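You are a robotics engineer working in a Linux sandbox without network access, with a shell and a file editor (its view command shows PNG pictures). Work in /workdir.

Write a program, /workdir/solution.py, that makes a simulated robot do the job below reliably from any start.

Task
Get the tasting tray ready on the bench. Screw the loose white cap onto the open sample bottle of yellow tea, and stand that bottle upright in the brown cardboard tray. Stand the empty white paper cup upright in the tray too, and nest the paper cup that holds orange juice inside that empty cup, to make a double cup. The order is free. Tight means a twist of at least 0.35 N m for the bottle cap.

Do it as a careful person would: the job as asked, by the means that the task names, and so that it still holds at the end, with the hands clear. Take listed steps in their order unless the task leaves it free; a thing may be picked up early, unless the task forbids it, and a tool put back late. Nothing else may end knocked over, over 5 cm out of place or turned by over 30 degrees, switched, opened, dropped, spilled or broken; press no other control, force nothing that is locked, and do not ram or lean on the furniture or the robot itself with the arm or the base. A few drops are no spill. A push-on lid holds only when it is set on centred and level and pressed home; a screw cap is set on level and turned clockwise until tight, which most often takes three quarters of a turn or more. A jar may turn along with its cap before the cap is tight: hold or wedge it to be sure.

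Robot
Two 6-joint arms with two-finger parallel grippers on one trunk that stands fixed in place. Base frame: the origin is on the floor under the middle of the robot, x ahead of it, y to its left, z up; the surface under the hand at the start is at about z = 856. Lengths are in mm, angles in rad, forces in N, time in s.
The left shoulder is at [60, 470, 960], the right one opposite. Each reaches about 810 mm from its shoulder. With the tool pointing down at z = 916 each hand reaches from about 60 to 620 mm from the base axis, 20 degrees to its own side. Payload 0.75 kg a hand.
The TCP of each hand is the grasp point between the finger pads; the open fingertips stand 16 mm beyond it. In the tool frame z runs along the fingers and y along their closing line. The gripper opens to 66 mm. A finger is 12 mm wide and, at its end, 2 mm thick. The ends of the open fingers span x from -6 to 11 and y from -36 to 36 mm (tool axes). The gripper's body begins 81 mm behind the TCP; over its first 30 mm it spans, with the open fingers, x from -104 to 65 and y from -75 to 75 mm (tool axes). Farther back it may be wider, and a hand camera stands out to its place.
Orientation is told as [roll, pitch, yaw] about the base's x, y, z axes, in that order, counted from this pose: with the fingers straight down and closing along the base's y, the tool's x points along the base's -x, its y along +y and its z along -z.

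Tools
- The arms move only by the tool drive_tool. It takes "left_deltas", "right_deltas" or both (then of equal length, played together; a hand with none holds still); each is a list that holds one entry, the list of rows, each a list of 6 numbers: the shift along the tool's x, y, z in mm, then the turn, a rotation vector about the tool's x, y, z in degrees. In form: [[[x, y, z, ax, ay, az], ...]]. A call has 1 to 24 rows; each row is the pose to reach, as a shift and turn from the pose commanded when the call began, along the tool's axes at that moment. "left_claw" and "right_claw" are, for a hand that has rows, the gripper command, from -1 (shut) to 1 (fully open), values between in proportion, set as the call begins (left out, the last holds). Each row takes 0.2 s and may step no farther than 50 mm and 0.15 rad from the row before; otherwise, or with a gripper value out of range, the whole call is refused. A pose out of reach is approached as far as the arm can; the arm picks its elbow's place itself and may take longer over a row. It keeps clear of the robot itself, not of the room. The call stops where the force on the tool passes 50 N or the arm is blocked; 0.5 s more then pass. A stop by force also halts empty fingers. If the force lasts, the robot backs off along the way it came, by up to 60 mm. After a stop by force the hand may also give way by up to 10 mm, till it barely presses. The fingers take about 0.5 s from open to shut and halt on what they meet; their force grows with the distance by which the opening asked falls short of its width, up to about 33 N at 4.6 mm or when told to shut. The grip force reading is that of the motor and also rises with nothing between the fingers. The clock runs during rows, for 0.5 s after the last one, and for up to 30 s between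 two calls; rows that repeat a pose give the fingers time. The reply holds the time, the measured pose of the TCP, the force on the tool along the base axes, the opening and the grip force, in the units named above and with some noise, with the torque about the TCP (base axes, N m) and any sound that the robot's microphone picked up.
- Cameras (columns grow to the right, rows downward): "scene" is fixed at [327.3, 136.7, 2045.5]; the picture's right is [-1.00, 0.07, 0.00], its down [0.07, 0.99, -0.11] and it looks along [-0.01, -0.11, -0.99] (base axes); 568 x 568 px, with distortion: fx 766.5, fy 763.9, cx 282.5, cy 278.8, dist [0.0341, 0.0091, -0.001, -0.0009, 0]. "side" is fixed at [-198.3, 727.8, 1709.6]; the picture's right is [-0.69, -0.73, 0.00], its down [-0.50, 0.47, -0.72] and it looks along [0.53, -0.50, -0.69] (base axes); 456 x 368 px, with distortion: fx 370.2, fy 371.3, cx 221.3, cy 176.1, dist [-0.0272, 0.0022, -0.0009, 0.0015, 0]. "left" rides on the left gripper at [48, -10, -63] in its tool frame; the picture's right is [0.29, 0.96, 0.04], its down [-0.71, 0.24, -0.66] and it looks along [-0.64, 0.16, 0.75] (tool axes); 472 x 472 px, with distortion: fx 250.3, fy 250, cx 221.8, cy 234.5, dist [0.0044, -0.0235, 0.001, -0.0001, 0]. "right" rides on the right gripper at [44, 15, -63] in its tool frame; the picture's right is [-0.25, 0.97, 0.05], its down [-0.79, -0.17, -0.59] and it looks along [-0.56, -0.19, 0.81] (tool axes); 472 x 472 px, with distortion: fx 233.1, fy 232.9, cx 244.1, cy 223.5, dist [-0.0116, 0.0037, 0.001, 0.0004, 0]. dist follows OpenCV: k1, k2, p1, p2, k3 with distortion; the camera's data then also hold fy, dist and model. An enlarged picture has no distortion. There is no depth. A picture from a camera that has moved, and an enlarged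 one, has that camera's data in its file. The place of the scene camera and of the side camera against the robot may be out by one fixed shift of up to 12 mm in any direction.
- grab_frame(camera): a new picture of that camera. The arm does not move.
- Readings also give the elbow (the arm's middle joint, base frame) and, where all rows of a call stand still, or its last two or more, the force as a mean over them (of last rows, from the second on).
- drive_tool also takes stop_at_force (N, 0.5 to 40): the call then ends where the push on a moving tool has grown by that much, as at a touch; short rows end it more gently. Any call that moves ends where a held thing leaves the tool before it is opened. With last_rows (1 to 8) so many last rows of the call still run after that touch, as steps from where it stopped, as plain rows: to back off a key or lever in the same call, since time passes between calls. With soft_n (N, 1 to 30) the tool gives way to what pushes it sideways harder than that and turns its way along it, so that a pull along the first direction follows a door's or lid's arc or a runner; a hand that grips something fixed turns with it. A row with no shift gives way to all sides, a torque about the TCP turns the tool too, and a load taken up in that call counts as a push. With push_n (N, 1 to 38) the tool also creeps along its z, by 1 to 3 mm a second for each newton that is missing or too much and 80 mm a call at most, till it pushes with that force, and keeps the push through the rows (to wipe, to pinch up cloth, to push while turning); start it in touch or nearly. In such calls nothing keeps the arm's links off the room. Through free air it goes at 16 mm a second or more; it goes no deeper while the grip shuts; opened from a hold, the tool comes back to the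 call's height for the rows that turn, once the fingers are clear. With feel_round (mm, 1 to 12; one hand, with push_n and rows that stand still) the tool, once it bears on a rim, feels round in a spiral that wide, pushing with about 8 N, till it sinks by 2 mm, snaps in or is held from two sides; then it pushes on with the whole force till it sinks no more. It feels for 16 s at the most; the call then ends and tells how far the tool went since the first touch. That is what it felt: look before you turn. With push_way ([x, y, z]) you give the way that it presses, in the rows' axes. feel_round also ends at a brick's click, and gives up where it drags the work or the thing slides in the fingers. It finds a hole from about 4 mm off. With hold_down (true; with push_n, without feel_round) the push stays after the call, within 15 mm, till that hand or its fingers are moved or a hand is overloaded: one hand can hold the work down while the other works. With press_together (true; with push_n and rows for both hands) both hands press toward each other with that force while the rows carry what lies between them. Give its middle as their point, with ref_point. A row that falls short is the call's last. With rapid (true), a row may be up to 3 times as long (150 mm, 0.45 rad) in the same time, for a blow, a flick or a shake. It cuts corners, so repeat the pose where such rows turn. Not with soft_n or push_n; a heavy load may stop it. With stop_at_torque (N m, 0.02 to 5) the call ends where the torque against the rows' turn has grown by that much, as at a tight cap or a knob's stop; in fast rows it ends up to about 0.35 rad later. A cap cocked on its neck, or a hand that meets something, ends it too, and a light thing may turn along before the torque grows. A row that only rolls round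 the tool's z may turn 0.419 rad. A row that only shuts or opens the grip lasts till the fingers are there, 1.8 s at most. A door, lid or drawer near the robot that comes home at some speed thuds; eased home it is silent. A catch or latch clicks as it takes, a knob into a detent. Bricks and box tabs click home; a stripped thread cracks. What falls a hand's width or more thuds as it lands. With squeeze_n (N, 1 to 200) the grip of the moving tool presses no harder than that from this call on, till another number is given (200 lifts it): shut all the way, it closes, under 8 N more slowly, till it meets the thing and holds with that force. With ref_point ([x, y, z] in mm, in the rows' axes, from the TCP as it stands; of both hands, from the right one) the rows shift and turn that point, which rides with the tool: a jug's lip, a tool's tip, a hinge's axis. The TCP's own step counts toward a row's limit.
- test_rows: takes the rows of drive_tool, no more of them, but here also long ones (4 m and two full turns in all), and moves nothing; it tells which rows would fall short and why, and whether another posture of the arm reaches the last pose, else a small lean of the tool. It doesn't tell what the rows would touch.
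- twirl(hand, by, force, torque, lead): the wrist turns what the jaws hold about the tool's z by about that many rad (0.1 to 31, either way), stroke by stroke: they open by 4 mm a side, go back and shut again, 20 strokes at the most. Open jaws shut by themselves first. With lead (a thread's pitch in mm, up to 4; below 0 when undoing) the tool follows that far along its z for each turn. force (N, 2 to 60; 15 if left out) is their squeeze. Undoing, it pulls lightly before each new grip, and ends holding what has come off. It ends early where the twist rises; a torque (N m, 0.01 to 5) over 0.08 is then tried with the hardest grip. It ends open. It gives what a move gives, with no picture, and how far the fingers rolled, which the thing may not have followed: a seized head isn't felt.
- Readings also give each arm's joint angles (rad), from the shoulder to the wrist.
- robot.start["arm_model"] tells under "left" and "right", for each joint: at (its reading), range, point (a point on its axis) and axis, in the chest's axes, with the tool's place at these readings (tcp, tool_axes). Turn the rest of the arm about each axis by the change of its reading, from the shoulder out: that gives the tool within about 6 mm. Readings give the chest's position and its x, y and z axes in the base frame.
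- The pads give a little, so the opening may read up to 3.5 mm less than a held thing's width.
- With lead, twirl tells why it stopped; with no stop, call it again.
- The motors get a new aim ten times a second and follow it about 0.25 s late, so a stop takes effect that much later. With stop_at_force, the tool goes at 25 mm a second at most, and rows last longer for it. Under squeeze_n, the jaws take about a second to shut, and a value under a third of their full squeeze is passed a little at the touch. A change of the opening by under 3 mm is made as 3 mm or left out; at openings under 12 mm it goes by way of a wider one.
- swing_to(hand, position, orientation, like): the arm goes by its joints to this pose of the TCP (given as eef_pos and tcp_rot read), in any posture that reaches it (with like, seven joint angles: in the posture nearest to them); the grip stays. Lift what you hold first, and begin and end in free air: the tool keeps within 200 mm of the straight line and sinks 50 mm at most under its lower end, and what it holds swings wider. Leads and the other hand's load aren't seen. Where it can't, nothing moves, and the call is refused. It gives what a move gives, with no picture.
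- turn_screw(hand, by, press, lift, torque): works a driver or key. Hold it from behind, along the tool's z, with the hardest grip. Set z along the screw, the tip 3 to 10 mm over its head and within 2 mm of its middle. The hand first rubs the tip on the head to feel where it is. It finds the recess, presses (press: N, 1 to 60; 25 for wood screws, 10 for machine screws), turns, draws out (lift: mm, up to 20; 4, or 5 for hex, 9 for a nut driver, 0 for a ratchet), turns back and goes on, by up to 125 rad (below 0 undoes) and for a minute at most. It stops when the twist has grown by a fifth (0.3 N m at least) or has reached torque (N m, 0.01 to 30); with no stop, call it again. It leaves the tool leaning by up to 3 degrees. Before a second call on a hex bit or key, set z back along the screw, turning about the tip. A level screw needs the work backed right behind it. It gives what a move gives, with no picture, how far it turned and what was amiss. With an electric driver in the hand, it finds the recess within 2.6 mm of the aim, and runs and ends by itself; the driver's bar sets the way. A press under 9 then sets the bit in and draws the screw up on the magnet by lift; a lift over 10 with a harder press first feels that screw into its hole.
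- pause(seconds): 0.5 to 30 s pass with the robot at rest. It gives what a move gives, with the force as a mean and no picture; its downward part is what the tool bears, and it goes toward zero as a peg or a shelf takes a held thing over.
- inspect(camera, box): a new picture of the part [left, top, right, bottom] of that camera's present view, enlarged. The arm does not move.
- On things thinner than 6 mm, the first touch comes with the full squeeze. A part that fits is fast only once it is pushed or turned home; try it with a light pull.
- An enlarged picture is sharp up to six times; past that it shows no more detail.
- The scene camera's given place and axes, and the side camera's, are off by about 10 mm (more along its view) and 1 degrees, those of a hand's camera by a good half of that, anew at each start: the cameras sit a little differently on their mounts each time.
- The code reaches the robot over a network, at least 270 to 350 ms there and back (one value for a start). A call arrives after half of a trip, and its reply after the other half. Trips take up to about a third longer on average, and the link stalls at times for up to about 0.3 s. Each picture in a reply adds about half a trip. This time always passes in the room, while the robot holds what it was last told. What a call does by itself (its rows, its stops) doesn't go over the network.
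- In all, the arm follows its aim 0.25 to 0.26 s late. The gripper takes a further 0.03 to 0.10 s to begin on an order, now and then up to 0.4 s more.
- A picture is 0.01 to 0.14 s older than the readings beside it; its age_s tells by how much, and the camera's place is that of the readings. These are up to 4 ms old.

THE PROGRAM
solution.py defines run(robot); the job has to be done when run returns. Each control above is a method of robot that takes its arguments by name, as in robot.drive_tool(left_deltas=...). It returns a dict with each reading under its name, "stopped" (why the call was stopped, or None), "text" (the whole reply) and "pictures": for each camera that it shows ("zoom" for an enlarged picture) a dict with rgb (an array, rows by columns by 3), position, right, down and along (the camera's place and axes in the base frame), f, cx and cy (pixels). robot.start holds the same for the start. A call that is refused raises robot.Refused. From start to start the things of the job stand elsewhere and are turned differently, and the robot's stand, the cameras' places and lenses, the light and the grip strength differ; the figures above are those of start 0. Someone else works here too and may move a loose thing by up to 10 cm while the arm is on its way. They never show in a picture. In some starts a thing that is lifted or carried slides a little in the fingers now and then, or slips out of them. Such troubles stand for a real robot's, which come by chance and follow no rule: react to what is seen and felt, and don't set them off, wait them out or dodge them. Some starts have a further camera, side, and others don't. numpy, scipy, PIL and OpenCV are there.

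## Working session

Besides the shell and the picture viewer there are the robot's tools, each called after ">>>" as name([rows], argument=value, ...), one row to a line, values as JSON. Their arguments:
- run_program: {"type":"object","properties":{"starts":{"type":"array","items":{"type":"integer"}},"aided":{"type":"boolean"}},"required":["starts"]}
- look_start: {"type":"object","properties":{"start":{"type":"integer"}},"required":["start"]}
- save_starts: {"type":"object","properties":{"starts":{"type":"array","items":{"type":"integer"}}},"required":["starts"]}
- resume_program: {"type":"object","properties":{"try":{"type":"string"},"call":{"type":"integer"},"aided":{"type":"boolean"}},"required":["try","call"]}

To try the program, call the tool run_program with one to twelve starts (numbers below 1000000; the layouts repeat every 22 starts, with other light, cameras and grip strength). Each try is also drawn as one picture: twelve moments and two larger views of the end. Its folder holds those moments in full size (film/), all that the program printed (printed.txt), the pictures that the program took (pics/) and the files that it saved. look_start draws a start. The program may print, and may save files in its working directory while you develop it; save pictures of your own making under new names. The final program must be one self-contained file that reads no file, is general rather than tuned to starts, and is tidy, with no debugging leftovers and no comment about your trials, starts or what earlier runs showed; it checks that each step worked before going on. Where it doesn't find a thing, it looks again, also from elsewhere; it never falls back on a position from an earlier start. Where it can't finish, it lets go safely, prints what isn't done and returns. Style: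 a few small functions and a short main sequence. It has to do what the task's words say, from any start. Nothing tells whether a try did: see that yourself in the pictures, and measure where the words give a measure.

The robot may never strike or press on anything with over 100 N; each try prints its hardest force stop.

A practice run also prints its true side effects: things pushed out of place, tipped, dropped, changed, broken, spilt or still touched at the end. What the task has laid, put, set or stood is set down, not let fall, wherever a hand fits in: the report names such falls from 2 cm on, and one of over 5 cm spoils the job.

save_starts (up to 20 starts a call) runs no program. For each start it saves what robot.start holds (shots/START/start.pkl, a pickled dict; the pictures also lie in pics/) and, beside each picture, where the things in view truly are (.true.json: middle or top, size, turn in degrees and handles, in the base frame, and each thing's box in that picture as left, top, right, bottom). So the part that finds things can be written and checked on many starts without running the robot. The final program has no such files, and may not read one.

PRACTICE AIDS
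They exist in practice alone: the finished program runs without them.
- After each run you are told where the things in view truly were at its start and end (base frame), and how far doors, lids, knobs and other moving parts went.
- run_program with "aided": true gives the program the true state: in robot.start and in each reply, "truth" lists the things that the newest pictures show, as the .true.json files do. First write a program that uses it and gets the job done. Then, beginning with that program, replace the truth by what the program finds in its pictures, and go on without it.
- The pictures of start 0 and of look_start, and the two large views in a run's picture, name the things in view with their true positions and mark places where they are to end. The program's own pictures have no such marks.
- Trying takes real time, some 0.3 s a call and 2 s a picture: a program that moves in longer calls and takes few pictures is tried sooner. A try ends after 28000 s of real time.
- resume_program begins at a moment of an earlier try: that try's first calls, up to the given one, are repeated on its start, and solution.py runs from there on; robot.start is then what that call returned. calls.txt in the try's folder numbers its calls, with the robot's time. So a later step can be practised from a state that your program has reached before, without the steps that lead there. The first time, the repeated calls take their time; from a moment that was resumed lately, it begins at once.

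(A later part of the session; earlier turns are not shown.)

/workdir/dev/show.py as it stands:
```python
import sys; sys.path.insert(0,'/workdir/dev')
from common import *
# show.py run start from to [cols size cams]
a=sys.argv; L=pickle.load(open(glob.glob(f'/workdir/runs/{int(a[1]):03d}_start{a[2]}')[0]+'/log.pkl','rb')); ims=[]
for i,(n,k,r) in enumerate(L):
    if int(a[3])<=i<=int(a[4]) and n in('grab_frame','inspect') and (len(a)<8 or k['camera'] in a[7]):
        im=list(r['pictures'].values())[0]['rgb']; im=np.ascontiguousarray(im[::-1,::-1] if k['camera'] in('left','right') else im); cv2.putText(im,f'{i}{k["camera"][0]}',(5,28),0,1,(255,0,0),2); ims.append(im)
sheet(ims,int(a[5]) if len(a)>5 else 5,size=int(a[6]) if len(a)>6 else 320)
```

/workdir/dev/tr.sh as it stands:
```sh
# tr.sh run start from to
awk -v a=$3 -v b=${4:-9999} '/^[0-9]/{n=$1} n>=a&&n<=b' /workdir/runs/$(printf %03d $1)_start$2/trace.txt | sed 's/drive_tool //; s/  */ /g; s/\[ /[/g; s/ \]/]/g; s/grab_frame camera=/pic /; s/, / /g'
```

>>> run_program(starts=[22,24,26,27,35,38,41,43], aided=true)

```text
start 22: the program ran to its end; ended at 675 s after 418 calls; force stops 0; side effects: none; picture: runs/021_start22/film.png
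truly, at the start (base frame, mm): tea sample bottle middle [491.0, 264.0, 929.0], turned -98.0 degrees; delivery tray top [467.0, 33.0, 861.0], turned -15.0 degrees; paper tasting cup middle [326.0, -186.0, 889.0], turned 69.0 degrees; paper tasting cup middle [495.0, -265.0, 889.0], turned 23.0 degrees; bottle cap middle [624.0, 652.0, 1049.0], turned -101.0 degrees; cardboard delivery tray middle [467.0, 33.0, 886.0], turned -15.0 degrees; bottle cap middle [647.0, 751.0, 1054.0], turned -76.0 degrees; orange juice bottle middle [624.0, 652.0, 955.0], turned -101.0 degrees; peach tea bottle middle [647.0, 751.0, 957.0], turned -76.0 degrees; bottle cap middle [662.0, 551.0, 1054.0], turned -91.0 degrees; delivery card middle [580.0, -132.0, 856.0], turned -71.0 degrees; bottle cap middle [382.0, 214.0, 864.0], turned -98.0 degrees; oolong tea bottle middle [662.0, 551.0, 957.0], turned -91.0 degrees; tag drawer middle [394.0, 540.0, 730.0], slid to 0.0 (shut 0.0, open 330.0); spares drawer middle [376.0, -246.0, 730.0], slid to 0.0 (shut 0.0, open 330.0)
truly, at the end (base frame, mm): tea sample bottle middle [401.0, 14.0, 934.0], turned -143.0 degrees; delivery tray top [472.0, 31.0, 861.0], turned -16.0 degrees; paper tasting cup middle [485.0, 32.0, 894.0], turned 27.0 degrees; paper tasting cup middle [485.0, 32.0, 919.0], turned 27.0 degrees; bottle cap middle [401.0, 14.0, 1002.0], turned 144.0 degrees; spares drawer middle [376.0, -246.0, 730.0], slid to 0.0 (shut 0.0, open 330.0); sponge middle [614.0, -414.0, 872.0]; bottle cap middle [662.0, 551.0, 1054.0], turned -91.0 degrees; tag drawer middle [394.0, 540.0, 730.0], slid to 0.0 (shut 0.0, open 330.0)
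truly, parts that move: tag drawer slides from 0 (shut) to 330 (open) mm: 0 at the start, 0 to 0 on the way, 0 at the end; spares drawer slides from 0 (shut) to 330 (open) mm: 0 at the start, 0 to 0 on the way, 0 at the end; stationery drawer slides from 0 (shut) to 330 (open) mm: 0 at the start, 0 to 0 on the way, 0 at the end; kitchen scale tare button slides from 0 (shut) to 2 (open) mm: -0 at the start, -0 to -0 on the way, -0 at the end; print button slides from 0 (shut) to 3 (open) mm: -0 at the start, -0 to -0 on the way, -0 at the end; power button slides from 0 (shut) to 3 (open) mm: -0 at the start, -0 to -0 on the way, -0 at the end; sticker roll lid turns from 0 (shut) to 105 (open) degrees: -0 at the start, -0 to -0 on the way, -0 at the end
setback: the bottle is not where it was expected
setback: the capped bottle was not found

start 24: the program ran to its end; ended at 696 s after 438 calls; force stops 0; side effects: tea sample tipped; tea sample was dropped, not set down; picture: runs/021_start24/film.png
truly, at the start (base frame, mm): tea sample bottle middle [436.0, 252.0, 942.0], turned 58.0 degrees; delivery tray top [462.0, -33.0, 873.0], turned 5.0 degrees; paper tasting cup middle [387.0, -298.0, 902.0], turned 57.0 degrees; paper tasting cup middle [537.0, -237.0, 902.0], turned -86.0 degrees; bottle cap middle [348.0, 79.0, 877.0], turned -79.0 degrees; cardboard delivery tray middle [462.0, -33.0, 897.0], turned 5.0 degrees; stationery drawer middle [384.0, 87.0, 743.0], slid to 0.0 (shut 0.0, open 330.0); delivery card middle [607.0, -181.0, 869.0], turned -88.0 degrees; spares drawer middle [403.0, -306.0, 743.0], slid to 0.0 (shut 0.0, open 330.0)
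truly, at the end (base frame, mm): tea sample bottle middle [254.0, 222.0, 896.0], turned -114.0 degrees; delivery tray top [462.0, -33.0, 873.0], turned 5.0 degrees; paper tasting cup middle [487.0, -55.0, 906.0], turned -144.0 degrees; paper tasting cup middle [487.0, -55.0, 931.0], turned 68.0 degrees; bottle cap middle [191.0, 248.0, 896.0], turned 67.0 degrees; spares drawer middle [403.0, -306.0, 743.0], slid to 0.0 (shut 0.0, open 330.0); bottle cap middle [588.0, 607.0, 1061.0], turned -97.0 degrees; sponge middle [605.0, -418.0, 885.0]; oolong tea bottle middle [632.0, 509.0, 970.0], turned -87.0 degrees; orange juice bottle middle [588.0, 607.0, 968.0], turned -97.0 degrees; cardboard delivery tray middle [462.0, -33.0, 897.0], turned 5.0 degrees; delivery card middle [607.0, -181.0, 869.0], turned -88.0 degrees
truly, parts that move: stationery drawer slides from 0 (shut) to 330 (open) mm: 0 at the start, 0 to 0 on the way, 0 at the end; spares drawer slides from 0 (shut) to 330 (open) mm: 0 at the start, 0 to 0 on the way, 0 at the end; tag drawer slides from 0 (shut) to 330 (open) mm: 0 at the start, 0 to 0 on the way, 0 at the end; kitchen scale tare button slides from 0 (shut) to 2 (open) mm: -0 at the start, -0 to -0 on the way, -0 at the end; power button slides from 0 (shut) to 3 (open) mm: -0 at the start, -0 to -0 on the way, -0 at the end; print button slides from 0 (shut) to 3 (open) mm: -0 at the start, -0 to -0 on the way, -0 at the end; sticker roll lid turns from 0 (shut) to 105 (open) degrees: -0 at the start, -0 to -0 on the way, -0 at the end
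setback: the capped bottle is not in the left hand
setback: the left hand was held up (stopped in row 7 (left hand): the held thing left the tool; the commanded pose is now the measured one)
setback: the empty cup was not found
setback: the capped bottle was not found
setback: the capped bottle was not found
setback: the empty cup was not found
not done: the cups are not doubled in the tray
not done: the bottle does not stand in the tray

start 26: the program ran to its end; ended at 465 s after 284 calls; force stops 0; side effects: none; picture: runs/021_start26/film.png
truly, at the start (base frame, mm): tea sample bottle middle [461.0, 280.0, 932.0], turned -177.0 degrees; delivery tray top [435.0, 64.0, 863.0], turned 2.0 degrees; paper tasting cup middle [284.0, -220.0, 892.0], turned 67.0 degrees; paper tasting cup middle [502.0, -224.0, 892.0], turned -111.0 degrees; bottle cap middle [317.0, 207.0, 867.0], turned -54.0 degrees; cardboard delivery tray middle [435.0, 64.0, 888.0], turned 2.0 degrees; stationery drawer middle [353.0, 164.0, 733.0], slid to 0.0 (shut 0.0, open 330.0); delivery card middle [567.0, -93.0, 859.0], turned -76.0 degrees; spares drawer middle [340.0, -229.0, 733.0], slid to 0.0 (shut 0.0, open 330.0)
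truly, at the end (base frame, mm): tea sample bottle middle [451.0, 88.0, 936.0], turned 159.0 degrees; delivery tray top [435.0, 64.0, 863.0], turned 2.0 degrees; paper tasting cup middle [375.0, 38.0, 896.0], turned 66.0 degrees; paper tasting cup middle [375.0, 38.0, 921.0], turned -81.0 degrees; bottle cap middle [451.0, 88.0, 1005.0], turned -177.0 degrees; sponge middle [578.0, -408.0, 875.0]; spares drawer middle [340.0, -229.0, 733.0], slid to 0.0 (shut 0.0, open 330.0); tag drawer middle [367.0, 557.0, 733.0], slid to 0.0 (shut 0.0, open 330.0); bottle cap middle [599.0, 666.0, 1052.0], turned -102.0 degrees
truly, parts that move: stationery drawer slides from 0 (shut) to 330 (open) mm: 0 at the start, 0 to 0 on the way, 0 at the end; spares drawer slides from 0 (shut) to 330 (open) mm: 0 at the start, 0 to 0 on the way, 0 at the end; print button slides from 0 (shut) to 3 (open) mm: -0 at the start, -0 to -0 on the way, -0 at the end; sticker roll lid turns from 0 (shut) to 105 (open) degrees: -0 at the start, -0 to -0 on the way, -0 at the end; power button slides from 0 (shut) to 3 (open) mm: -0 at the start, -0 to -0 on the way, -0 at the end; kitchen scale tare button slides from 0 (shut) to 2 (open) mm: -0 at the start, -0 to -0 on the way, -0 at the end; tag drawer slides from 0 (shut) to 330 (open) mm: 0 at the start, 0 to 0 on the way, 0 at the end

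start 27: the program ran to its end; ended at 454 s after 286 calls; force stops 0; side effects: none; picture: runs/021_start27/film.png
truly, at the start (base frame, mm): tea sample bottle middle [398.0, 219.0, 930.0], turned 141.0 degrees; delivery tray top [422.0, 30.0, 860.0], turned -3.0 degrees; paper tasting cup middle [373.0, -183.0, 890.0], turned 33.0 degrees; paper tasting cup middle [391.0, -295.0, 890.0], turned 76.0 degrees; bottle cap middle [327.0, 185.0, 865.0], turned -147.0 degrees; cardboard delivery tray middle [422.0, 30.0, 882.0], turned -3.0 degrees; delivery card middle [524.0, -167.0, 857.0], turned -25.0 degrees; sponge middle [522.0, -397.0, 873.0]; stationery drawer middle [340.0, 137.0, 730.0], slid to 0.0 (shut 0.0, open 330.0); spares drawer middle [342.0, -257.0, 730.0], slid to 0.0 (shut 0.0, open 330.0); kitchen scale tare button middle [592.0, -41.0, 875.0], slid to -0.0 (shut 0.0, open 2.0)
truly, at the end (base frame, mm): tea sample bottle middle [451.0, 55.0, 933.0], turned 122.0 degrees; delivery tray top [422.0, 30.0, 860.0], turned -3.0 degrees; paper tasting cup middle [370.0, 12.0, 893.0], turned 95.0 degrees; paper tasting cup middle [370.0, 12.0, 919.0], turned 107.0 degrees; sponge middle [522.0, -397.0, 873.0]; bottle cap middle [565.0, 648.0, 1049.0], turned -100.0 degrees; bottle cap middle [451.0, 55.0, 1001.0], turned 82.0 degrees; oolong tea bottle middle [606.0, 548.0, 958.0], turned -90.0 degrees; spares drawer middle [342.0, -257.0, 730.0], slid to 0.0 (shut 0.0, open 330.0); tag drawer middle [338.0, 530.0, 730.0], slid to 0.0 (shut 0.0, open 330.0); orange juice bottle middle [565.0, 648.0, 955.0], turned -100.0 degrees; delivery card middle [524.0, -167.0, 857.0], turned -25.0 degrees
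truly, parts that move: stationery drawer slides from 0 (shut) to 330 (open) mm: 0 at the start, 0 to 0 on the way, 0 at the end; spares drawer slides from 0 (shut) to 330 (open) mm: 0 at the start, 0 to 0 on the way, 0 at the end; kitchen scale tare button slides from 0 (shut) to 2 (open) mm: -0 at the start, -0 to -0 on the way, -0 at the end; print button slides from 0 (shut) to 3 (open) mm: -0 at the start, -0 to -0 on the way, -0 at the end; sticker roll lid turns from 0 (shut) to 105 (open) degrees: -0 at the start, -0 to -0 on the way, -0 at the end; power button slides from 0 (shut) to 3 (open) mm: -0 at the start, -0 to -0 on the way, -0 at the end; tag drawer slides from 0 (shut) to 330 (open) mm: 0 at the start, 0 to 0 on the way, 0 at the end

start 35: the program ran to its end; ended at 791 s after 475 calls; force stops 0; side effects: none; picture: runs/021_start35/film.png
truly, at the start (base frame, mm): tea sample bottle middle [461.0, 296.0, 937.0], turned -61.0 degrees; delivery tray top [460.0, 118.0, 868.0], turned 0.0 degrees; paper tasting cup middle [361.0, -103.0, 897.0], turned -177.0 degrees; paper tasting cup middle [332.0, -19.0, 897.0], turned -159.0 degrees; bottle cap middle [351.0, 245.0, 872.0], turned -126.0 degrees; cardboard delivery tray middle [460.0, 118.0, 893.0], turned 0.0 degrees; delivery card middle [576.0, 23.0, 864.0], turned -101.0 degrees; spares drawer middle [376.0, -147.0, 737.0], slid to 0.0 (shut 0.0, open 330.0); stationery drawer middle [389.0, 246.0, 737.0], slid to 0.0 (shut 0.0, open 330.0)
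truly, at the end (base frame, mm): tea sample bottle middle [461.0, 296.0, 937.0], turned -61.0 degrees; delivery tray top [459.0, 117.0, 868.0], turned 0.0 degrees; paper tasting cup middle [418.0, 84.0, 901.0], turned 160.0 degrees; paper tasting cup middle [350.0, -7.0, 897.0], turned 169.0 degrees; bottle cap middle [351.0, 245.0, 872.0], turned -126.0 degrees; cardboard delivery tray middle [459.0, 117.0, 893.0], turned 0.0 degrees; sponge middle [580.0, -335.0, 880.0]; stationery drawer middle [389.0, 246.0, 737.0], slid to 0.0 (shut 0.0, open 330.0); spares drawer middle [376.0, -147.0, 737.0], slid to 0.0 (shut 0.0, open 330.0)
truly, parts that move: spares drawer slides from 0 (shut) to 330 (open) mm: 0 at the start, 0 to 0 on the way, 0 at the end; stationery drawer slides from 0 (shut) to 330 (open) mm: 0 at the start, 0 to 0 on the way, 0 at the end; print button slides from 0 (shut) to 3 (open) mm: -0 at the start, -0 to -0 on the way, -0 at the end; sticker roll lid turns from 0 (shut) to 105 (open) degrees: -0 at the start, -0 to -0 on the way, -0 at the end; power button slides from 0 (shut) to 3 (open) mm: -0 at the start, -0 to -0 on the way, -0 at the end; kitchen scale tare button slides from 0 (shut) to 2 (open) mm: -0 at the start, -0 to -0 on the way, -0 at the end; tag drawer slides from 0 (shut) to 330 (open) mm: 0 at the start, 0 to 0 on the way, 0 at the end
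setback: the empty cup is not where it was expected
setback: the empty cup is not where it was expected
setback: the empty cup is not where it was expected
setback: the empty cup is not where it was expected
setback: the empty cup is not where it was expected
setback: the empty cup is not where it was expected
not done: the cups are not doubled in the tray
not done: the cap is not tight on the bottle
not done: the bottle does not stand in the tray

start 38: the program ran to its end; ended at 750 s after 451 calls; force stops 0; side effects: cup tipped; cup tipped; spilled 9 ml or g; something was spilt; picture: runs/021_start38/film.png
truly, at the start (base frame, mm): tea sample bottle middle [481.0, 246.0, 940.0], turned 25.0 degrees; delivery tray top [524.0, 44.0, 871.0], turned 3.0 degrees; paper tasting cup middle [431.0, -138.0, 900.0], turned 176.0 degrees; paper tasting cup middle [404.0, -234.0, 900.0], turned -23.0 degrees; bottle cap middle [391.0, 232.0, 875.0], turned -34.0 degrees; cardboard delivery tray middle [524.0, 44.0, 895.0], turned 3.0 degrees; stationery drawer middle [435.0, 144.0, 740.0], slid to 0.0 (shut 0.0, open 330.0); spares drawer middle [481.0, -247.0, 740.0], slid to 0.0 (shut 0.0, open 330.0)
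truly, at the end (base frame, mm): tea sample bottle middle [525.0, 63.0, 944.0], turned -4.0 degrees; delivery tray top [520.0, 40.0, 871.0], turned 5.0 degrees; paper tasting cup middle [475.0, 40.0, 895.0], turned -128.0 degrees; paper tasting cup middle [455.0, 55.0, 898.0], turned 57.0 degrees; bottle cap middle [525.0, 63.0, 1012.0], turned -63.0 degrees; tag drawer middle [390.0, 535.0, 740.0], slid to 0.0 (shut 0.0, open 330.0); spares drawer middle [481.0, -247.0, 740.0], slid to 0.0 (shut 0.0, open 330.0); sponge middle [669.0, -350.0, 883.0]; stationery drawer middle [435.0, 144.0, 740.0], slid to 0.0 (shut 0.0, open 330.0)
truly, parts that move: stationery drawer slides from 0 (shut) to 330 (open) mm: 0 at the start, 0 to 0 on the way, 0 at the end; spares drawer slides from 0 (shut) to 330 (open) mm: 0 at the start, 0 to 0 on the way, 0 at the end; tag drawer slides from 0 (shut) to 330 (open) mm: 0 at the start, 0 to 0 on the way, 0 at the end; kitchen scale tare button slides from 0 (shut) to 2 (open) mm: -0 at the start, -0 to -0 on the way, -0 at the end; sticker roll lid turns from 0 (shut) to 105 (open) degrees: -0 at the start, -0 to -0 on the way, -0 at the end
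setback: the empty cup is not where it was expected
setback: the empty cup was not found
setback: the empty cup was not found
setback: the empty cup was not found
setback: the empty cup was not found
not done: the cups are not doubled in the tray
not done: the bottle does not stand in the tray

start 41: the program ran to its end; ended at 478 s after 288 calls; force stops 0; side effects: cup tipped; cup tipped; spilled 6 ml or g; something was spilt; picture: runs/021_start41/film.png
truly, at the start (base frame, mm): tea sample bottle middle [498.0, 171.0, 942.0], turned -78.0 degrees; delivery tray top [448.0, -122.0, 873.0], turned -13.0 degrees; paper tasting cup middle [416.0, -241.0, 902.0], turned -99.0 degrees; paper tasting cup middle [327.0, -366.0, 902.0], turned 50.0 degrees; cardboard delivery tray middle [448.0, -122.0, 898.0], turned -13.0 degrees; bottle cap middle [414.0, 34.0, 877.0], turned -82.0 degrees; bottle cap middle [720.0, 589.0, 1066.0], turned -81.0 degrees; bottle cap middle [690.0, 492.0, 1061.0], turned -106.0 degrees; peach tea bottle middle [720.0, 589.0, 970.0], turned -81.0 degrees; orange juice bottle middle [690.0, 492.0, 967.0], turned -106.0 degrees; delivery card middle [605.0, -301.0, 869.0], turned -77.0 degrees; stationery drawer middle [411.0, 8.0, 742.0], slid to 0.0 (shut 0.0, open 330.0); spares drawer middle [371.0, -383.0, 742.0], slid to 0.0 (shut 0.0, open 330.0); bottle cap middle [719.0, 388.0, 1066.0], turned -96.0 degrees
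truly, at the end (base frame, mm): tea sample bottle middle [498.0, 171.0, 942.0], turned -78.0 degrees; delivery tray top [449.0, -122.0, 873.0], turned -12.0 degrees; paper tasting cup middle [495.0, -181.0, 897.0], turned -123.0 degrees; paper tasting cup middle [472.0, -171.0, 900.0], turned 38.0 degrees; cardboard delivery tray middle [449.0, -122.0, 898.0], turned -12.0 degrees; spares drawer middle [371.0, -383.0, 742.0], slid to 0.0 (shut 0.0, open 330.0); sponge middle [564.0, -518.0, 885.0]; tag drawer middle [451.0, 399.0, 742.0], slid to 0.0 (shut 0.0, open 330.0); delivery card middle [605.0, -301.0, 869.0], turned -77.0 degrees; bottle cap middle [414.0, 34.0, 877.0], turned -82.0 degrees; bottle cap middle [690.0, 492.0, 1061.0], turned -106.0 degrees; bottle cap middle [719.0, 388.0, 1066.0], turned -96.0 degrees
truly, parts that move: stationery drawer slides from 0 (shut) to 330 (open) mm: 0 at the start, 0 to 0 on the way, 0 at the end; spares drawer slides from 0 (shut) to 330 (open) mm: 0 at the start, 0 to 0 on the way, 0 at the end; tag drawer slides from 0 (shut) to 330 (open) mm: 0 at the start, 0 to 0 on the way, 0 at the end; kitchen scale tare button slides from 0 (shut) to 2 (open) mm: -0 at the start, -0 to -0 on the way, -0 at the end; power button slides from 0 (shut) to 3 (open) mm: -0 at the start, -0 to -0 on the way, -0 at the end; print button slides from 0 (shut) to 3 (open) mm: -0 at the start, -0 to -0 on the way, -0 at the end
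setback: the empty cup is not where it was expected
setback: the double cup is not where it was expected
setback: the empty cup was not found
setback: the empty cup was not found
setback: the empty cup was not found
setback: the empty cup was not found
not done: the cups are not doubled in the tray
not done: the cap is not tight on the bottle
not done: the bottle does not stand in the tray

start 43: the program ran to its end; ended at 441 s after 285 calls; force stops 0; side effects: none; picture: runs/021_start43/film.png
truly, at the start (base frame, mm): tea sample bottle middle [535.0, 302.0, 930.0], turned 136.0 degrees; delivery tray top [455.0, 90.0, 861.0], turned -1.0 degrees; paper tasting cup middle [379.0, -209.0, 890.0], turned 162.0 degrees; paper tasting cup middle [469.0, -111.0, 890.0], turned -98.0 degrees; bottle cap middle [587.0, 699.0, 1049.0], turned -98.0 degrees; bottle cap middle [603.0, 800.0, 1054.0], turned -73.0 degrees; cardboard delivery tray middle [455.0, 90.0, 884.0], turned -1.0 degrees; orange juice bottle middle [587.0, 699.0, 956.0], turned -98.0 degrees; peach tea bottle middle [603.0, 800.0, 958.0], turned -73.0 degrees; bottle cap middle [631.0, 601.0, 1054.0], turned -88.0 degrees; oolong tea bottle middle [631.0, 601.0, 958.0], turned -88.0 degrees; delivery card middle [614.0, -73.0, 857.0], turned -78.0 degrees; spares drawer middle [398.0, -213.0, 731.0], slid to 0.0 (shut 0.0, open 330.0); tag drawer middle [364.0, 573.0, 731.0], slid to 0.0 (shut 0.0, open 330.0); bottle cap middle [338.0, 297.0, 865.0], turned -48.0 degrees; kitchen scale tare button middle [652.0, 30.0, 876.0], slid to -0.0 (shut 0.0, open 2.0)
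truly, at the end (base frame, mm): tea sample bottle middle [484.0, 118.0, 934.0], turned 105.0 degrees; delivery tray top [453.0, 85.0, 861.0], turned -1.0 degrees; paper tasting cup middle [410.0, 60.0, 894.0], turned 112.0 degrees; paper tasting cup middle [409.0, 60.0, 919.0], turned -71.0 degrees; bottle cap middle [484.0, 118.0, 1002.0], turned -108.0 degrees; bottle cap middle [631.0, 601.0, 1054.0], turned -88.0 degrees; tag drawer middle [364.0, 573.0, 731.0], slid to 0.0 (shut 0.0, open 330.0); bottle cap middle [587.0, 699.0, 1049.0], turned -98.0 degrees; cardboard delivery tray middle [453.0, 85.0, 884.0], turned -1.0 degrees; spares drawer middle [398.0, -213.0, 731.0], slid to 0.0 (shut 0.0, open 330.0); oolong tea bottle middle [631.0, 601.0, 958.0], turned -88.0 degrees
truly, parts that move: spares drawer slides from 0 (shut) to 330 (open) mm: 0 at the start, 0 to 0 on the way, 0 at the end; tag drawer slides from 0 (shut) to 330 (open) mm: 0 at the start, 0 to 0 on the way, 0 at the end; kitchen scale tare button slides from 0 (shut) to 2 (open) mm: -0 at the start, -0 to -0 on the way, -0 at the end; stationery drawer slides from 0 (shut) to 330 (open) mm: 0 at the start, 0 to 0 on the way, 0 at the end; print button slides from 0 (shut) to 3 (open) mm: -0 at the start, -0 to -0 on the way, -0 at the end; power button slides from 0 (shut) to 3 (open) mm: -0 at the start, -0 to -0 on the way, -0 at the end; sticker roll lid turns from 0 (shut) to 105 (open) degrees: -0 at the start, -0 to -0 on the way, -0 at the end
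```

```bash
cd /workdir; python dev/sum.py 21 | cut -c1-1100
```

```text
021_start22 |0 look_around |33 pick empty cup cup^11@58 |59 lower cup^9@63 |66 pick juice cup cup^13@95 cup^10@97 v0.49@97 |98 lower cup^16@109 cup^12@109 TRAY[472, 30, 886]-16.0@109 v0.42@112 |117 pick bottle |135 lower |142 pick cap |160 steady bottle |171 seat_cap v0.52@175 v0.34@178 **178 the bottle is not where it was expected** |183 leave_bottle |191 lower |201 look_around |234 pick cap |251 steady bottle |264 seat_cap v0.42@271 felt [1.4, 0.9, -10.0] |285 screw_down stop24 t0.18 t0.18 t0.16 t0.55 t0.64 |305 leave_bottle |310 pick capped bottle |330 lower TRAY[472, 31, 886]-16.0@339 |346 look_around **379 the capped bottle was not found** |385 look_around
021_start24 |0 look_around |33 pick empty cup v0.54@36 cup^10@59 |60 lower cup^8@64 |67 pick juice cup v0.5@71 cup^6@83 cup^10@87 v0.39@89 |90 lower |103 pick bottle |120 lower !!127:left hand out of reach, approached as far as the arm can: row 1 (row 1: the arm can't take that pose from this |129 pick cap |149 steady bottle |164 seat_cap v0.44@171 felt [-0.1, -0.4, -10.4] |180 screw_down stop24 t0.07 t0.11 t0.22 t0.55 t0.62 |199 leave_bottle |204 pick capped bottle !!217:stopped in row 2 (left hand): the held thing left the tool; the commanded pose is now the measured one **221 the capped bottle is not in the left hand** |227 look_around |260 pick capped bottle bottle^6@280 cap^6@280 !!281:heard: thud !!281:stopped in row 7 (left hand): the held thing left the tool; the commanded pose is now the measured one **281 the left hand was held up (stopped in row 7 (left hand): the held thing left the tool; the commanded pose is now the measured one)** |288 look_around bottle^91@290 cap^91@290 **321 the empty cup was not found** |327 look_around **360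 the capped bottle was not found** |362 
021_start26 |0 look_around |33 pick empty cup |51 lower |58 pick juice cup v0.54@80 |80 lower |92 pick cap |109 lower |116 pick bottle |141 lower |148 pick cap |165 steady bottle |179 seat_cap felt [-1.0, 3.1, -9.8] |195 screw_down stop23 t0.12 t0.12 t0.15 t0.14 t0.15 t0.72 |214 leave_bottle |219 pick capped bottle |238 lower |251 look_around
021_start27 |0 look_around |33 pick empty cup cup^8@53 |54 lower cup^8@58 |61 pick juice cup v0.5@88 |89 lower |101 pick cap |119 lower |126 pick bottle |144 lower |151 pick cap |168 steady bottle |183 seat_cap |196 screw_down stop24 t0.21 t0.21 t0.21 t0.43 t0.54 t0.59 |216 leave_bottle |221 pick capped bottle |241 lower |253 look_around
021_start35 |0 look_around |33 pick empty cup |53 lower TRAY[459, 117, 893]0.0@61 |61 pick juice cup cup^6@88 v0.35@90 **90 the empty cup is not where it was expected** |98 lower |109 look_around |142 pick juice cup v0.36@163 **163 the empty cup is not where it was expected** |173 lower |183 look_around |216 pick juice cup v0.38@237 **237 the empty cup is not where it was expected** |246 lower |256 look_around |289 pick juice cup v0.33@315 **315 the empty cup is not where it was expected** |322 lower |332 look_around |365 pick juice cup cup^8@383 v0.35@385 **385 the empty cup is not where it was expected** |394 lower |404 look_around |437 pick juice cup cup^7@454 v0.35@456 **456 the empty cup is not where it was expected** cup^6@464 |465 lower
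021_start38 |0 look_around |33 pick empty cup v0.16@36 **36 the empty cup is not where it was expected** |40 look_around |73 pick empty cup cup^7@101 |102 lower TRAY[524, 43, 895]4.0@109 |109 pick juice cup v0.5@141 |141 lower TRAY[523, 39, 895]5.0@148 v0.5@148 |155 pick bottle cup^82@158 cup^82@158 TRAY[520, 40, 895]5.0@158 |173 lower |180 pick cap |197 steady bottle |210 seat_cap v0.49@214 felt [6.2, -1.4, -9.9] cap^6@231 |231 screw_down stop22 t0.17 t0.21 t0.2 t0.19 t0.36 t0.92 |257 leave_bottle |262 pick capped bottle bottle^7@282 cap^7@282 bottle^9@286 cap^9@286 |287 lower bottle^7@291 cup^82@291 cup^82@291 cap^7@291 cup^82@294 cup^82@294 |299 look_around **332 the empty cup was not found** |338 look_around **371 the empty cup was not found** |373 look_around **406 the empty cup was not found** |412 look_around **445 the empty cup was not found**
021_start41 |0 look_around |33 pick empty cup v0.17@36 **36 the empty cup is not where it was expected** |40 look_around |73 pick empty cup |93 lower |100 pick juice cup v0.45@122 |122 lower cup^83@129 cup^84@129 TRAY[448, -121, 898]-13.0@129 v0.15@129 **129 the double cup is not where it was expected** |136 look_around cup^82@138 cup^83@138 TRAY[449, -122, 898]-12.0@138 **169 the empty cup was not found** |175 look_around **208 the empty cup was not found** |210 look_around **243 the empty cup was not found** |249 look_around **282 the empty cup was not found**
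021_start43 |0 look_around |33 pick empty cup v0.49@36 |54 lower v0.49@62 |62 pick juice cup cup^10@92 cup^6@94 v0.46@94 |96 lower TRAY[449, 88, 884]-1.0@108 TRAY[453, 85, 884]-1.0@111 |116 pick bottle |133 lower |140 pick cap |157 steady bottle |172 seat_cap v0.54@176 felt [0.1, 1.3, -6.8] cap^11@187 |187 screw_down cap^6@189 stop24 t0.21 t0.21 t0.25 t0.35 t0.72 |211 leave_bottle |216 pick capped bottle |235 lower !!245:left hand out of reach, approached as far as the arm can: row 1 (row 1: the arm can't take that pose from this |252 look_around
```

```bash
cd /workdir && sh dev/tr.sh 21 24 204 222 | cut -c1-210; sh dev/tr.sh 21 24 260 283 | cut -c1-210
```

```text
204 339.5 right 1x[4.6 4.9 3.3 0.7 1.1 -0.] -> [276.9 -366.2 1104.4] F[13.4 3.9 6.6] Tz0.02 w65.9 g0.1
 # move err [0.7 -2.5 0.6] q [0. 1.7 0.]
 # plan capped bottle [(np.float64(0.7) 35)]
 # == pick capped bottle
 # == travel
205 342.0 left 8x[-157.5 -98.8 36.4 4.4 -35.1 13.5] -> [376.0 203.0 1076.6] F[0.8 -1.0 7.9] Tz0.04 w65.9 g0.1
 # move err [-0.2 6.6 12.1] q [-0. 0.8 0.]
206 343.5 left 2x[3.5 -5.2 12.3 0.8 0.7 0.3] -> [376.6 196.5 1064.2] F[0.5 0.3 8.0] Tz0.02 w65.9 g0.0
 # move err [0.6 0.1 -0.2] q [-0. 0.8 0.]
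207 pic left
 T cap [376 195 1010] yaw 151.0 tilt 0 foot 1002.0
 # find capped bottle [374.1 197.4 1020.] vote 0.81 views 1
 # moved [-1.6 -4.3 0.]
208 346.9 left 10x[33.1 -6. 48.5 0. 0. 0.] -> [375.8 191.6 1005.4] F[1.8 -0.2 6.8] Tz0.02 w65.9 g0.1
 # move err [2.1 -0. 0.1] q [-0. 0.6 0.]
209 348.1 left 2x[1.3 -1.4 -0.9 0.1 0.7 0.] -> [373.3 191.6 1003.6] F[-1.0 2.8 2.1] Tz-0.01 w65.9 g0.0
 # nudge err [-0.4 -0. -1.8] q [-0. 0.6 0.]
210 349.6 left 3x[8. -0. 11.9 0. 0. 0.] -> [373.0 191.4 991.1] F[1.9 -1.1 7.2] Tz0.03 w65.9 g0.0
 # move err [-0.5 -0.1 1.8] q [-0.1 0.6 0.]
 # nudge err [-0.5 -0.1 0.] q [-0.1 0.6 0.]
211 351.0 left 3x[8.8 0.1 13.2 0. 0. 0.] -> [372.7 190.7 974.6] F[-0.1 -1.7 8.1] Tz-0.01 w65.9 g0.0
 # move err [-0.6 -0.7 -0.6] q [-0. 0.5 0.]
 # nudge err [-0.6 -0.7 0.] q [-0. 0.5 0.]
212 352.5 left 3x[4.3 0.8 6.1 0. 0. 0.] -> [373.8 190.8 967.7] F[1.0 -2.4 7.6] Tz0.01 w65.9 g0.0
 # move err [0.6 -0.6 0.5] q [-0. 0.5 0.]
 # nudge err [0.6 -0.6 0.5] q [-0. 0.5 0.]
213 pic left
214 355.0 squeeze_n=20 left 4x[0. 0. 0. 0. 0. 0.] left_claw=-1.0 -> [373.6 191.0 966.8] F[-1.6 -0.6 3.9] Tz0.07 w54.7 g17.8
215 pic left
 # offset [0.2 -0. -0.6]
216 357.1 left 4x[-17.2 0.7 -24.6 0. 0. 0.] -> [370.9 193.7 973.3] F[0.7 -1.6 -14.0] Tz-0.04 w54.7 g17.6
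 # move err [-3.2 2.3 -23.4] q [-0. 0.6 0.]
217 359.6 left 2x[-14.3 2.6 -18.5 -0.4 3.5 -0.1] -> [375.0 192.0 1009.3] F[-1.2 1.0 -2.3] Tz0.03 w36.4 g19.7 !! stopped in row 2 (left hand): the held thing left the tool; the commanded pose is now the measured
218 360.9 left 2x[6.3 -0.3 10.9 0. -1.4 -0.] -> [377.7 189.1 1009.5] F[7.9 -5.5 15.1] Tz0.02 w36.4 g19.8
219 362.1 left 2x[9. -2.5 9.2 0. -0.6 0.] -> [377.6 188.0 1009.4] F[8.1 -4.7 25.4] Tz0.03 w36.0 g18.9
220 363.4 left 2x[11.1 -0.2 7.4 0.1 0.3 0.] -> [376.5 188.4 1008.2] F[11.0 -7.6 35.3] Tz0.1 w35.6 g18.2
221 365.1 left 2x[6.9 -0.2 8.8 0.2 -1.9 0.] -> [378.0 187.5 1003.0] F[8.2 -5.6 32.8] Tz0.05 w34.6 g19.0
 # nudge err [4.5 -3.3 5.9] q [-0.1 0.5 0.]
 # TROUBLE the capped bottle is not in the left hand
 # == clear_hands
222 366.4 left 1x[0. 0. 0. 0. 0. 0.] left_claw=1.0 -> [368.4 194.8 969.0] F[2.0 0.8 5.1] Tz-0.04 w65.5 g0.1
 # == travel
260 pic right
 # find cap [243.9 -384.8 886.3] vote 0.24 views 22
 # find capped bottle [365.4 204.2 1020.] vote 0.78 views 22
 # find double cup [490. -49.2 966.] vote 0.57 views 22
 # 870.0 [-5.8 260.] [466.4 -30.7 870.] [100.7 74.5]
 # plan capped bottle [(np.float64(0.7) 35)]
 # == pick capped bottle
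 # == travel
261 426.1 left 10x[-133.4 -128.3 135.5 8.2 -5.1 13.1] -> [367.8 209.7 1065.9] F[-9.2 8.7 -5.1] Tz0.02 w65.5 g0.1
 # move err [1.6 10.6 1.4] q [-0. 0.9 0.]
262 427.3 left 2x[-4.1 -9.1 4.1 1.3 -0.9 0.6] -> [365.9 198.8 1065.2] F[-10.3 8.0 -5.1] Tz0.02 w65.5 g0.0
 # move err [-0. -0.2 0.7] q [-0. 0.8 0.]
263 pic left
 # find capped bottle [366.1 204.4 1020.] vote 0.80 views 1
 # moved [0.7 0.2 0.]
264 430.6 left 10x[34.5 -0.7 48.8 0. 0. 0.] -> [369.9 193.7 1011.8] F[1.9 0.5 8.0] Tz0.01 w65.5 g0.1
 # move err [4.1 -5. 6.4] q [-0. 0.6 0.]
265 431.9 left 2x[5. 0.9 -3.7 -0.1 2.9 -0.] -> [362.2 201.0 1004.6] F[-11.3 7.3 -5.4] Tz-0.01 w65.5 g0.1
266 433.1 left 2x[-7.4 1.3 -3.6 0. -0.8 0.] -> [365.9 199.0 1012.8] F[-11.5 8.0 -5.7] Tz-0.03 w65.5 g0.0
 # nudge err [-0.3 0. 1.1] q [-0. 0.7 -0.]
267 434.8 left 4x[12.8 -0.4 19.7 0. 0. 0.] -> [369.4 196.8 995.5] F[0.1 -1.4 7.9] Tz-0.03 w65.5 g0.0
 # move err [3.5 -2. 6.3] q [-0. 0.6 -0.]
268 436.1 left 2x[3.2 -0.9 -2.2 0.1 1.8 0.] -> [365.1 200.6 991.2] F[-7.3 5.9 -1.9] Tz0.05 w65.5 g0.1
269 437.5 left 2x[-3.8 -0.5 -2.6 0.1 -0.1 0.] -> [365.1 200.2 993.0] F[-8.7 7.9 -4.2] Tz-0.02 w65.5 g0.0
 # nudge err [-1. 1.3 -2.5] q [-0. 0.7 -0.]
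270 438.9 left 3x[8.1 -0.7 15.9 0. 0. 0.] -> [369.2 196.5 981.7] F[1.4 -0.4 7.5] Tz0.0 w65.5 g0.0
 # move err [3.4 -2.2 6.5] q [-0. 0.6 -0.]
271 440.2 left 2x[3.3 -0.7 -2.1 0.1 1.8 0.] -> [363.7 199.8 977.1] F[-7.5 9.3 -2.7] Tz0.02 w65.5 g0.1
272 441.4 left 2x[-4.3 0.9 -2.8 -0.1 -0.2 -0.] -> [364.8 198.8 980.5] F[-11.3 8.6 -4.7] Tz-0.02 w65.5 g0.0
 # nudge err [-1.2 -0.1 -1.1] q [-0. 0.7 0.]
273 443.3 left 5x[6.1 0.6 12. 0. 0. 0.] -> [368.7 196.2 972.9] F[0.4 -2.0 8.5] Tz-0.01 w65.5 g0.1
 # move err [2.9 -2.6 5.8] q [-0. 0.6 0.]
274 444.5 left 2x[6.3 -0.2 3. 0. 0.6 0.] -> [365.9 198.9 966.3] F[1.6 -2.2 7.3] Tz0.02 w65.5 g0.0
 # nudge err [0.1 0.1 -0.8] q [-0. 0.6 0.]
275 pic left
276 447.0 squeeze_n=20 left 4x[0. 0. 0. 0. 0. 0.] left_claw=-1.0 -> [365.7 199.4 965.4] F[3.8 -4.6 8.1] Tz-0.01 w53.3 g18.4
277 pic left
 # offset [-1.3 -0.4 -1.2]
278 449.2 left 4x[-15.2 0.8 -25.8 0. 0. 0.] -> [363.1 202.2 973.5] F[2.3 0.3 -13.7] Tz0.03 w53.3 g18.2
 # move err [-3. 2.5 -21.8] q [-0. 0.7 0.]
279 450.5 left 2x[-10.1 0.5 -19.3 -0. 3.6 0.] -> [362.5 202.4 996.8] F[0.3 -1.4 -12.7] Tz-0.03 w53.3 g17.9
 # nudge err [-4.1 2.4 1.6] q [-0. 0.9 -0.]
280 pic left
 T bottle [362 206 974] yaw 33.0 tilt 6 foot 898.0
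 T cap [367 202 1042] yaw 164.0 tilt 6 foot 1031.0
 # == travel
281 454.3 left 8x[-24.5 1.4 -54.7 0. 0. 0.] -> [363.8 201.6 1056.6] F[-2.8 0.8 -1.4] Tz0.0 w0.0 g9.4 !! heard: thud !! stopped in row 7 (left hand): the held thing left the tool; the commanded pose is now the m
 # TROUBLE the left hand was held up (stopped in row 7 (left hand): the held thing left the tool; the commanded pose is now the measured one)
 # == clear_hands
282 455.7 left 1x[0. 0. 0. 0. 0. 0.] left_claw=1.0 -> [363.8 201.6 1056.6] F[1.1 -2.2 0.9] Tz-0.02 w65.9 g0.0
 # == travel
283 456.8 left 1x[-2.1 0.1 -4.5 0. 0. 0.] -> [362.6 202.6 1056.8] F[-5.4 6.4 -8.5] Tz0.0 w65.9 g0.1
 # move err [-1.2 1. -4.8] q [-0. 1.1 -0.]
 # nudge err [-1.2 1. -4.8] q [-0. 1.1 -0.]
```

```bash
cd /workdir && cat dev/held.py; python dev/held.py 21 | cut -c1-900
```

```text
from rp import *
# held.py run [starts]: the held thing's middle in tool axes at each picture
for run in runs(int(sys.argv[1])):
    if sys.argv[2:] and run.split('start')[1] not in sys.argv[2:]: continue
    L,arms,V=replay(run); print(run[-11:],end=''); first=None
    for v in V:
        a=v.arm; a.readings.update(v.rd); p,R=a.pose()
        if a['grip_width']>62 or not v.truth:
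            if first is not None and first[1]==a.side: first=None
            continue
        c=[t for t in v.truth if t['name'] in(('bottle cap',) if a.side=='left' and a['grip_width']<44 else ('tea sample bottle','paper tasting cup'))]
        if not c: continue
        t=min(c,key=lambda t:np.linalg.norm(t['centre']-p)); o=R.T@(t['centre']-p)
        if first is None: first=(o,a.side); last=0*o; print('\n  ',t['name'].split()[-1],v.n,end=':')
        d=o-first[0]
        if np.abs(d-last).max()>1.8: print(f" {v.n}{np.round(d).astype(int)}^{t['tilt']}w{a['grip_width']:.0f}",end=''); last=d
        if t['name']=='bottle cap' and L[v.n+1][1].get('push_n') in(6,8) and not L[v.n-1][1].get('push_n'):
            b=[t for t in v.truth if t['name']=='tea sample bottle'][0]; print(' ALIGN',(np.array(t['centre'])-b['centre'])[:2],b['tilt'],t['tilt'],end='')
    print()
021_start22
   cup 51: 54[-3  0 -1]^2w49 58[ 0 -1  0]^11w49
   cup 85: 109[-3 -1  0]^12w50
   bottle 127: 134[1 2 0]^3w52
   cap 154: 159[-3 -4 -1]^0w38 173[-1  1  1]^2w38 178[  5 -10   0]^0w38 181[-3 -5  1]^3w38 190[-1  0  0]^1w38
   cap 245: 250[-2 -4  0]^0w38 266[0 1 1]^3w38 271[  6 -10   1]^1w38 ALIGN [-2.  0.] 0 3 287[ 9 -3  1]^1w38 300[  7 -10   3]^1w38
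   bottle 322: 339[2 1 3]^0w55
021_start24
   cup 52: 64[-3  0 -6]^8w38
   cup 80: 83[-2  0 -1]^6w40
   bottle 114: 117[ 6  1 28]^1w55 119[11  2 30]^1w55 126[5 1 0]^0w55
   cap 141: 148[-3  2  2]^1w38 171[3 0 2]^1w38 ALIGN [-1.  2.] 0 1 182[1 3 0]^0w38 193[9 0 0]^0w38
   bottle 215:
   bottle 277:
021_start26
   cup 43:
   cup 71: 84[-1  2 -1]^1w44
   cap 103:
   bottle 135: 140[-2 -2 -1]^1w54
   cap 159: 181[-4 -3 -1]^0w39 186[-8  5  0]^1w39 ALIGN [-1. -1.] 0 1 197[-13   0  -1]^1w38 208[-6  6 -1]^1w39
   bottle 230:
021_start27
   cup 46: 53[ 2 -2 -2]^8w40
   cup 79: 86[ 3 -2  1]^2w41
   cap 112:
   bottle 138:
   cap 162: 190[-1 -4  3]^1w38 ALIGN [0. 1.] 0 1 209[ 2 -4  2]^0w39
   bottle 232: 240[0 2 0]^4w56
021_start35
   cup 45: 52[ 1 -1 -2]^4w48
   cup 81: 88[1 4 3]^6w50 97[1 0 1]^0w50 103[-1 -1 -2]^4w50
   cup 154: 157[-2  0 -1]^3w48 161[-3  3  1]^5w48 172[-2 -1 -1]^2w48
   cup 227: 230[-2  0 -1]^5w48 235[-6  4 -2]^4w46 245[-5  0 -3]^3w46
   cup 306: 309[-2  0 -1]^5w48 313[-1  3  2]^5w48 321[-5  0 -4]^3w48
   cup 376: 383[ 2 -2 -5]^8w48 393[-1 -1 -1]^5w48
   cup 447: 450[-4  0 -1]^4w49 454[-1 -2 -3]^7w49 464[-4 -1  0]^6w48
021_start38
   cup 94: 101[ 1  8 -1]^7w44 106[ 1  4 -2]^3w44
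   cup 131: 145[ 1 -2  1]^3w45
   bottle 165:
   cap 191: 217[-7 -4  0]^2w39 ALIGN [ 1. -3.] 0 3 233[-4 -6  0]^1w38 240[ 0 -4 -2]^1w38 252[-6 -3  3]^1w38
   bottle 279: 286[1 3 1]^9w53
021_start41
   cup 84:
   cup 112: 120[-2  1 -1]^1w45
021_start43
   cup 46: 49[-3  0 -2]^5w46 53[-2 -3 -2]^3w46
   cup 82: 87[-4  1  0]^2w47 92[-2 -1  0]^10w47 108[-1 -2 -2]^4w47
   bottle 126: 132[4 2 0]^3w54
   cap 151: 156[-3  0  0]^2w38 174[3 0 0]^2w38 179[ -3 -15   0]^1w38 ALIGN [ 0. -1.] 0 2 189[  6 -14  -1]^6w38 195[  6 -12  -5]^1w38 205[ -2 -14  -1]^1w38
   bottle 227: 234[ 1 -1  6]^4w53 244[ 1 -1  3]^0w53
```

```bash
cd /workdir && sh dev/tr.sh 21 24 112 128 | grep -v "# move\|# nudge" | cut -c1-170; python dev/show.py 21 24 112 127 3 400
```

```text
112 pic left
113 184.7 squeeze_n=20 left 4x[0. 0. 0. 0. 0. 0.] left_claw=-1.0 -> [436.6 250.0 964.6] F[-3.5 1.3 3.8] Tz0.01 w55.1 g18.9
114 pic left
 # offset [-0.5 0.2 -1.4]
115 186.9 left 4x[-7.6 0.7 -29. 0. 0. 0.] -> [434.3 251.6 978.8] F[-9.2 4.9 -10.0] Tz0.01 w55.1 g18.0
116 188.2 left 2x[-3.4 0.4 -15.3 -0. 1.3 0.] -> [434.4 251.5 994.5] F[-9.4 4.6 -9.4] Tz-0.04 w55.1 g18.4
117 pic left
 T bottle [432 255 943] yaw 56.0 tilt 1 foot 869.0
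 # == travel
118 190.7 left 6x[15.3 -75.1 -6.5 2.4 -4. 9.9] -> [386.8 195.2 996.4] F[15.0 -10.2 2.8] Tz0.03 w55.4 g18.5
119 pic left
 T bottle [385 201 942] yaw 46.0 tilt 1 foot 869.0
120 192.2 left 1x[4.2 -3.9 -1.1 0.8 -0.4 0.1] -> [381.0 194.6 996.5] F[13.8 -12.3 2.3] Tz0.02 w55.4 g18.6
 # == lower
121 193.5 left 2x[3.1 0.1 9.8 0. 0. 0.] -> [380.5 193.6 996.2] F[11.1 -9.5 9.7] Tz0.0 w55.4 g19.1
122 194.8 left 2x[1. 1.1 -0.3 -0. 0.3 0.] -> [380.5 193.9 996.1] F[10.5 -9.0 9.7] Tz0.03 w55.4 g19.0
123 196.4 left 4x[7.2 0.7 21.6 0. 0. 0.] -> [381.3 194.0 987.1] F[5.9 -5.0 19.7] Tz0.05 w55.4 g18.7
124 198.6 left 7x[7.7 -0. 19.3 0. 0. 0.] -> [380.6 194.4 973.2] F[2.9 -4.7 21.5] Tz0.04 w55.4 g17.9
125 199.8 left 2x[2.3 -0.1 6.3 0. -0.8 0.] -> [379.8 194.8 966.4] F[2.2 -4.1 20.2] Tz0.14 w55.4 g17.9
126 pic left
 T bottle [378 199 942] yaw 43.0 tilt 0 foot 869.0
127 202.4 left 1x[0. 0. 0. 0. 0. 0.] left_claw=1.0 -> [379.6 194.8 966.3] F[-2.5 2.8 -3.0] Tz-0.05 w65.9 g0.0 !! left hand out of reach approached as far as the arm can: 
128 206.0 left 13x[-36.2 2.6 -96.6 -0.1 4.9 0.] -> [376.1 200.4 1035.1] F[-1.7 0.8 -9.1] Tz0.03 w65.9 g0.0
```

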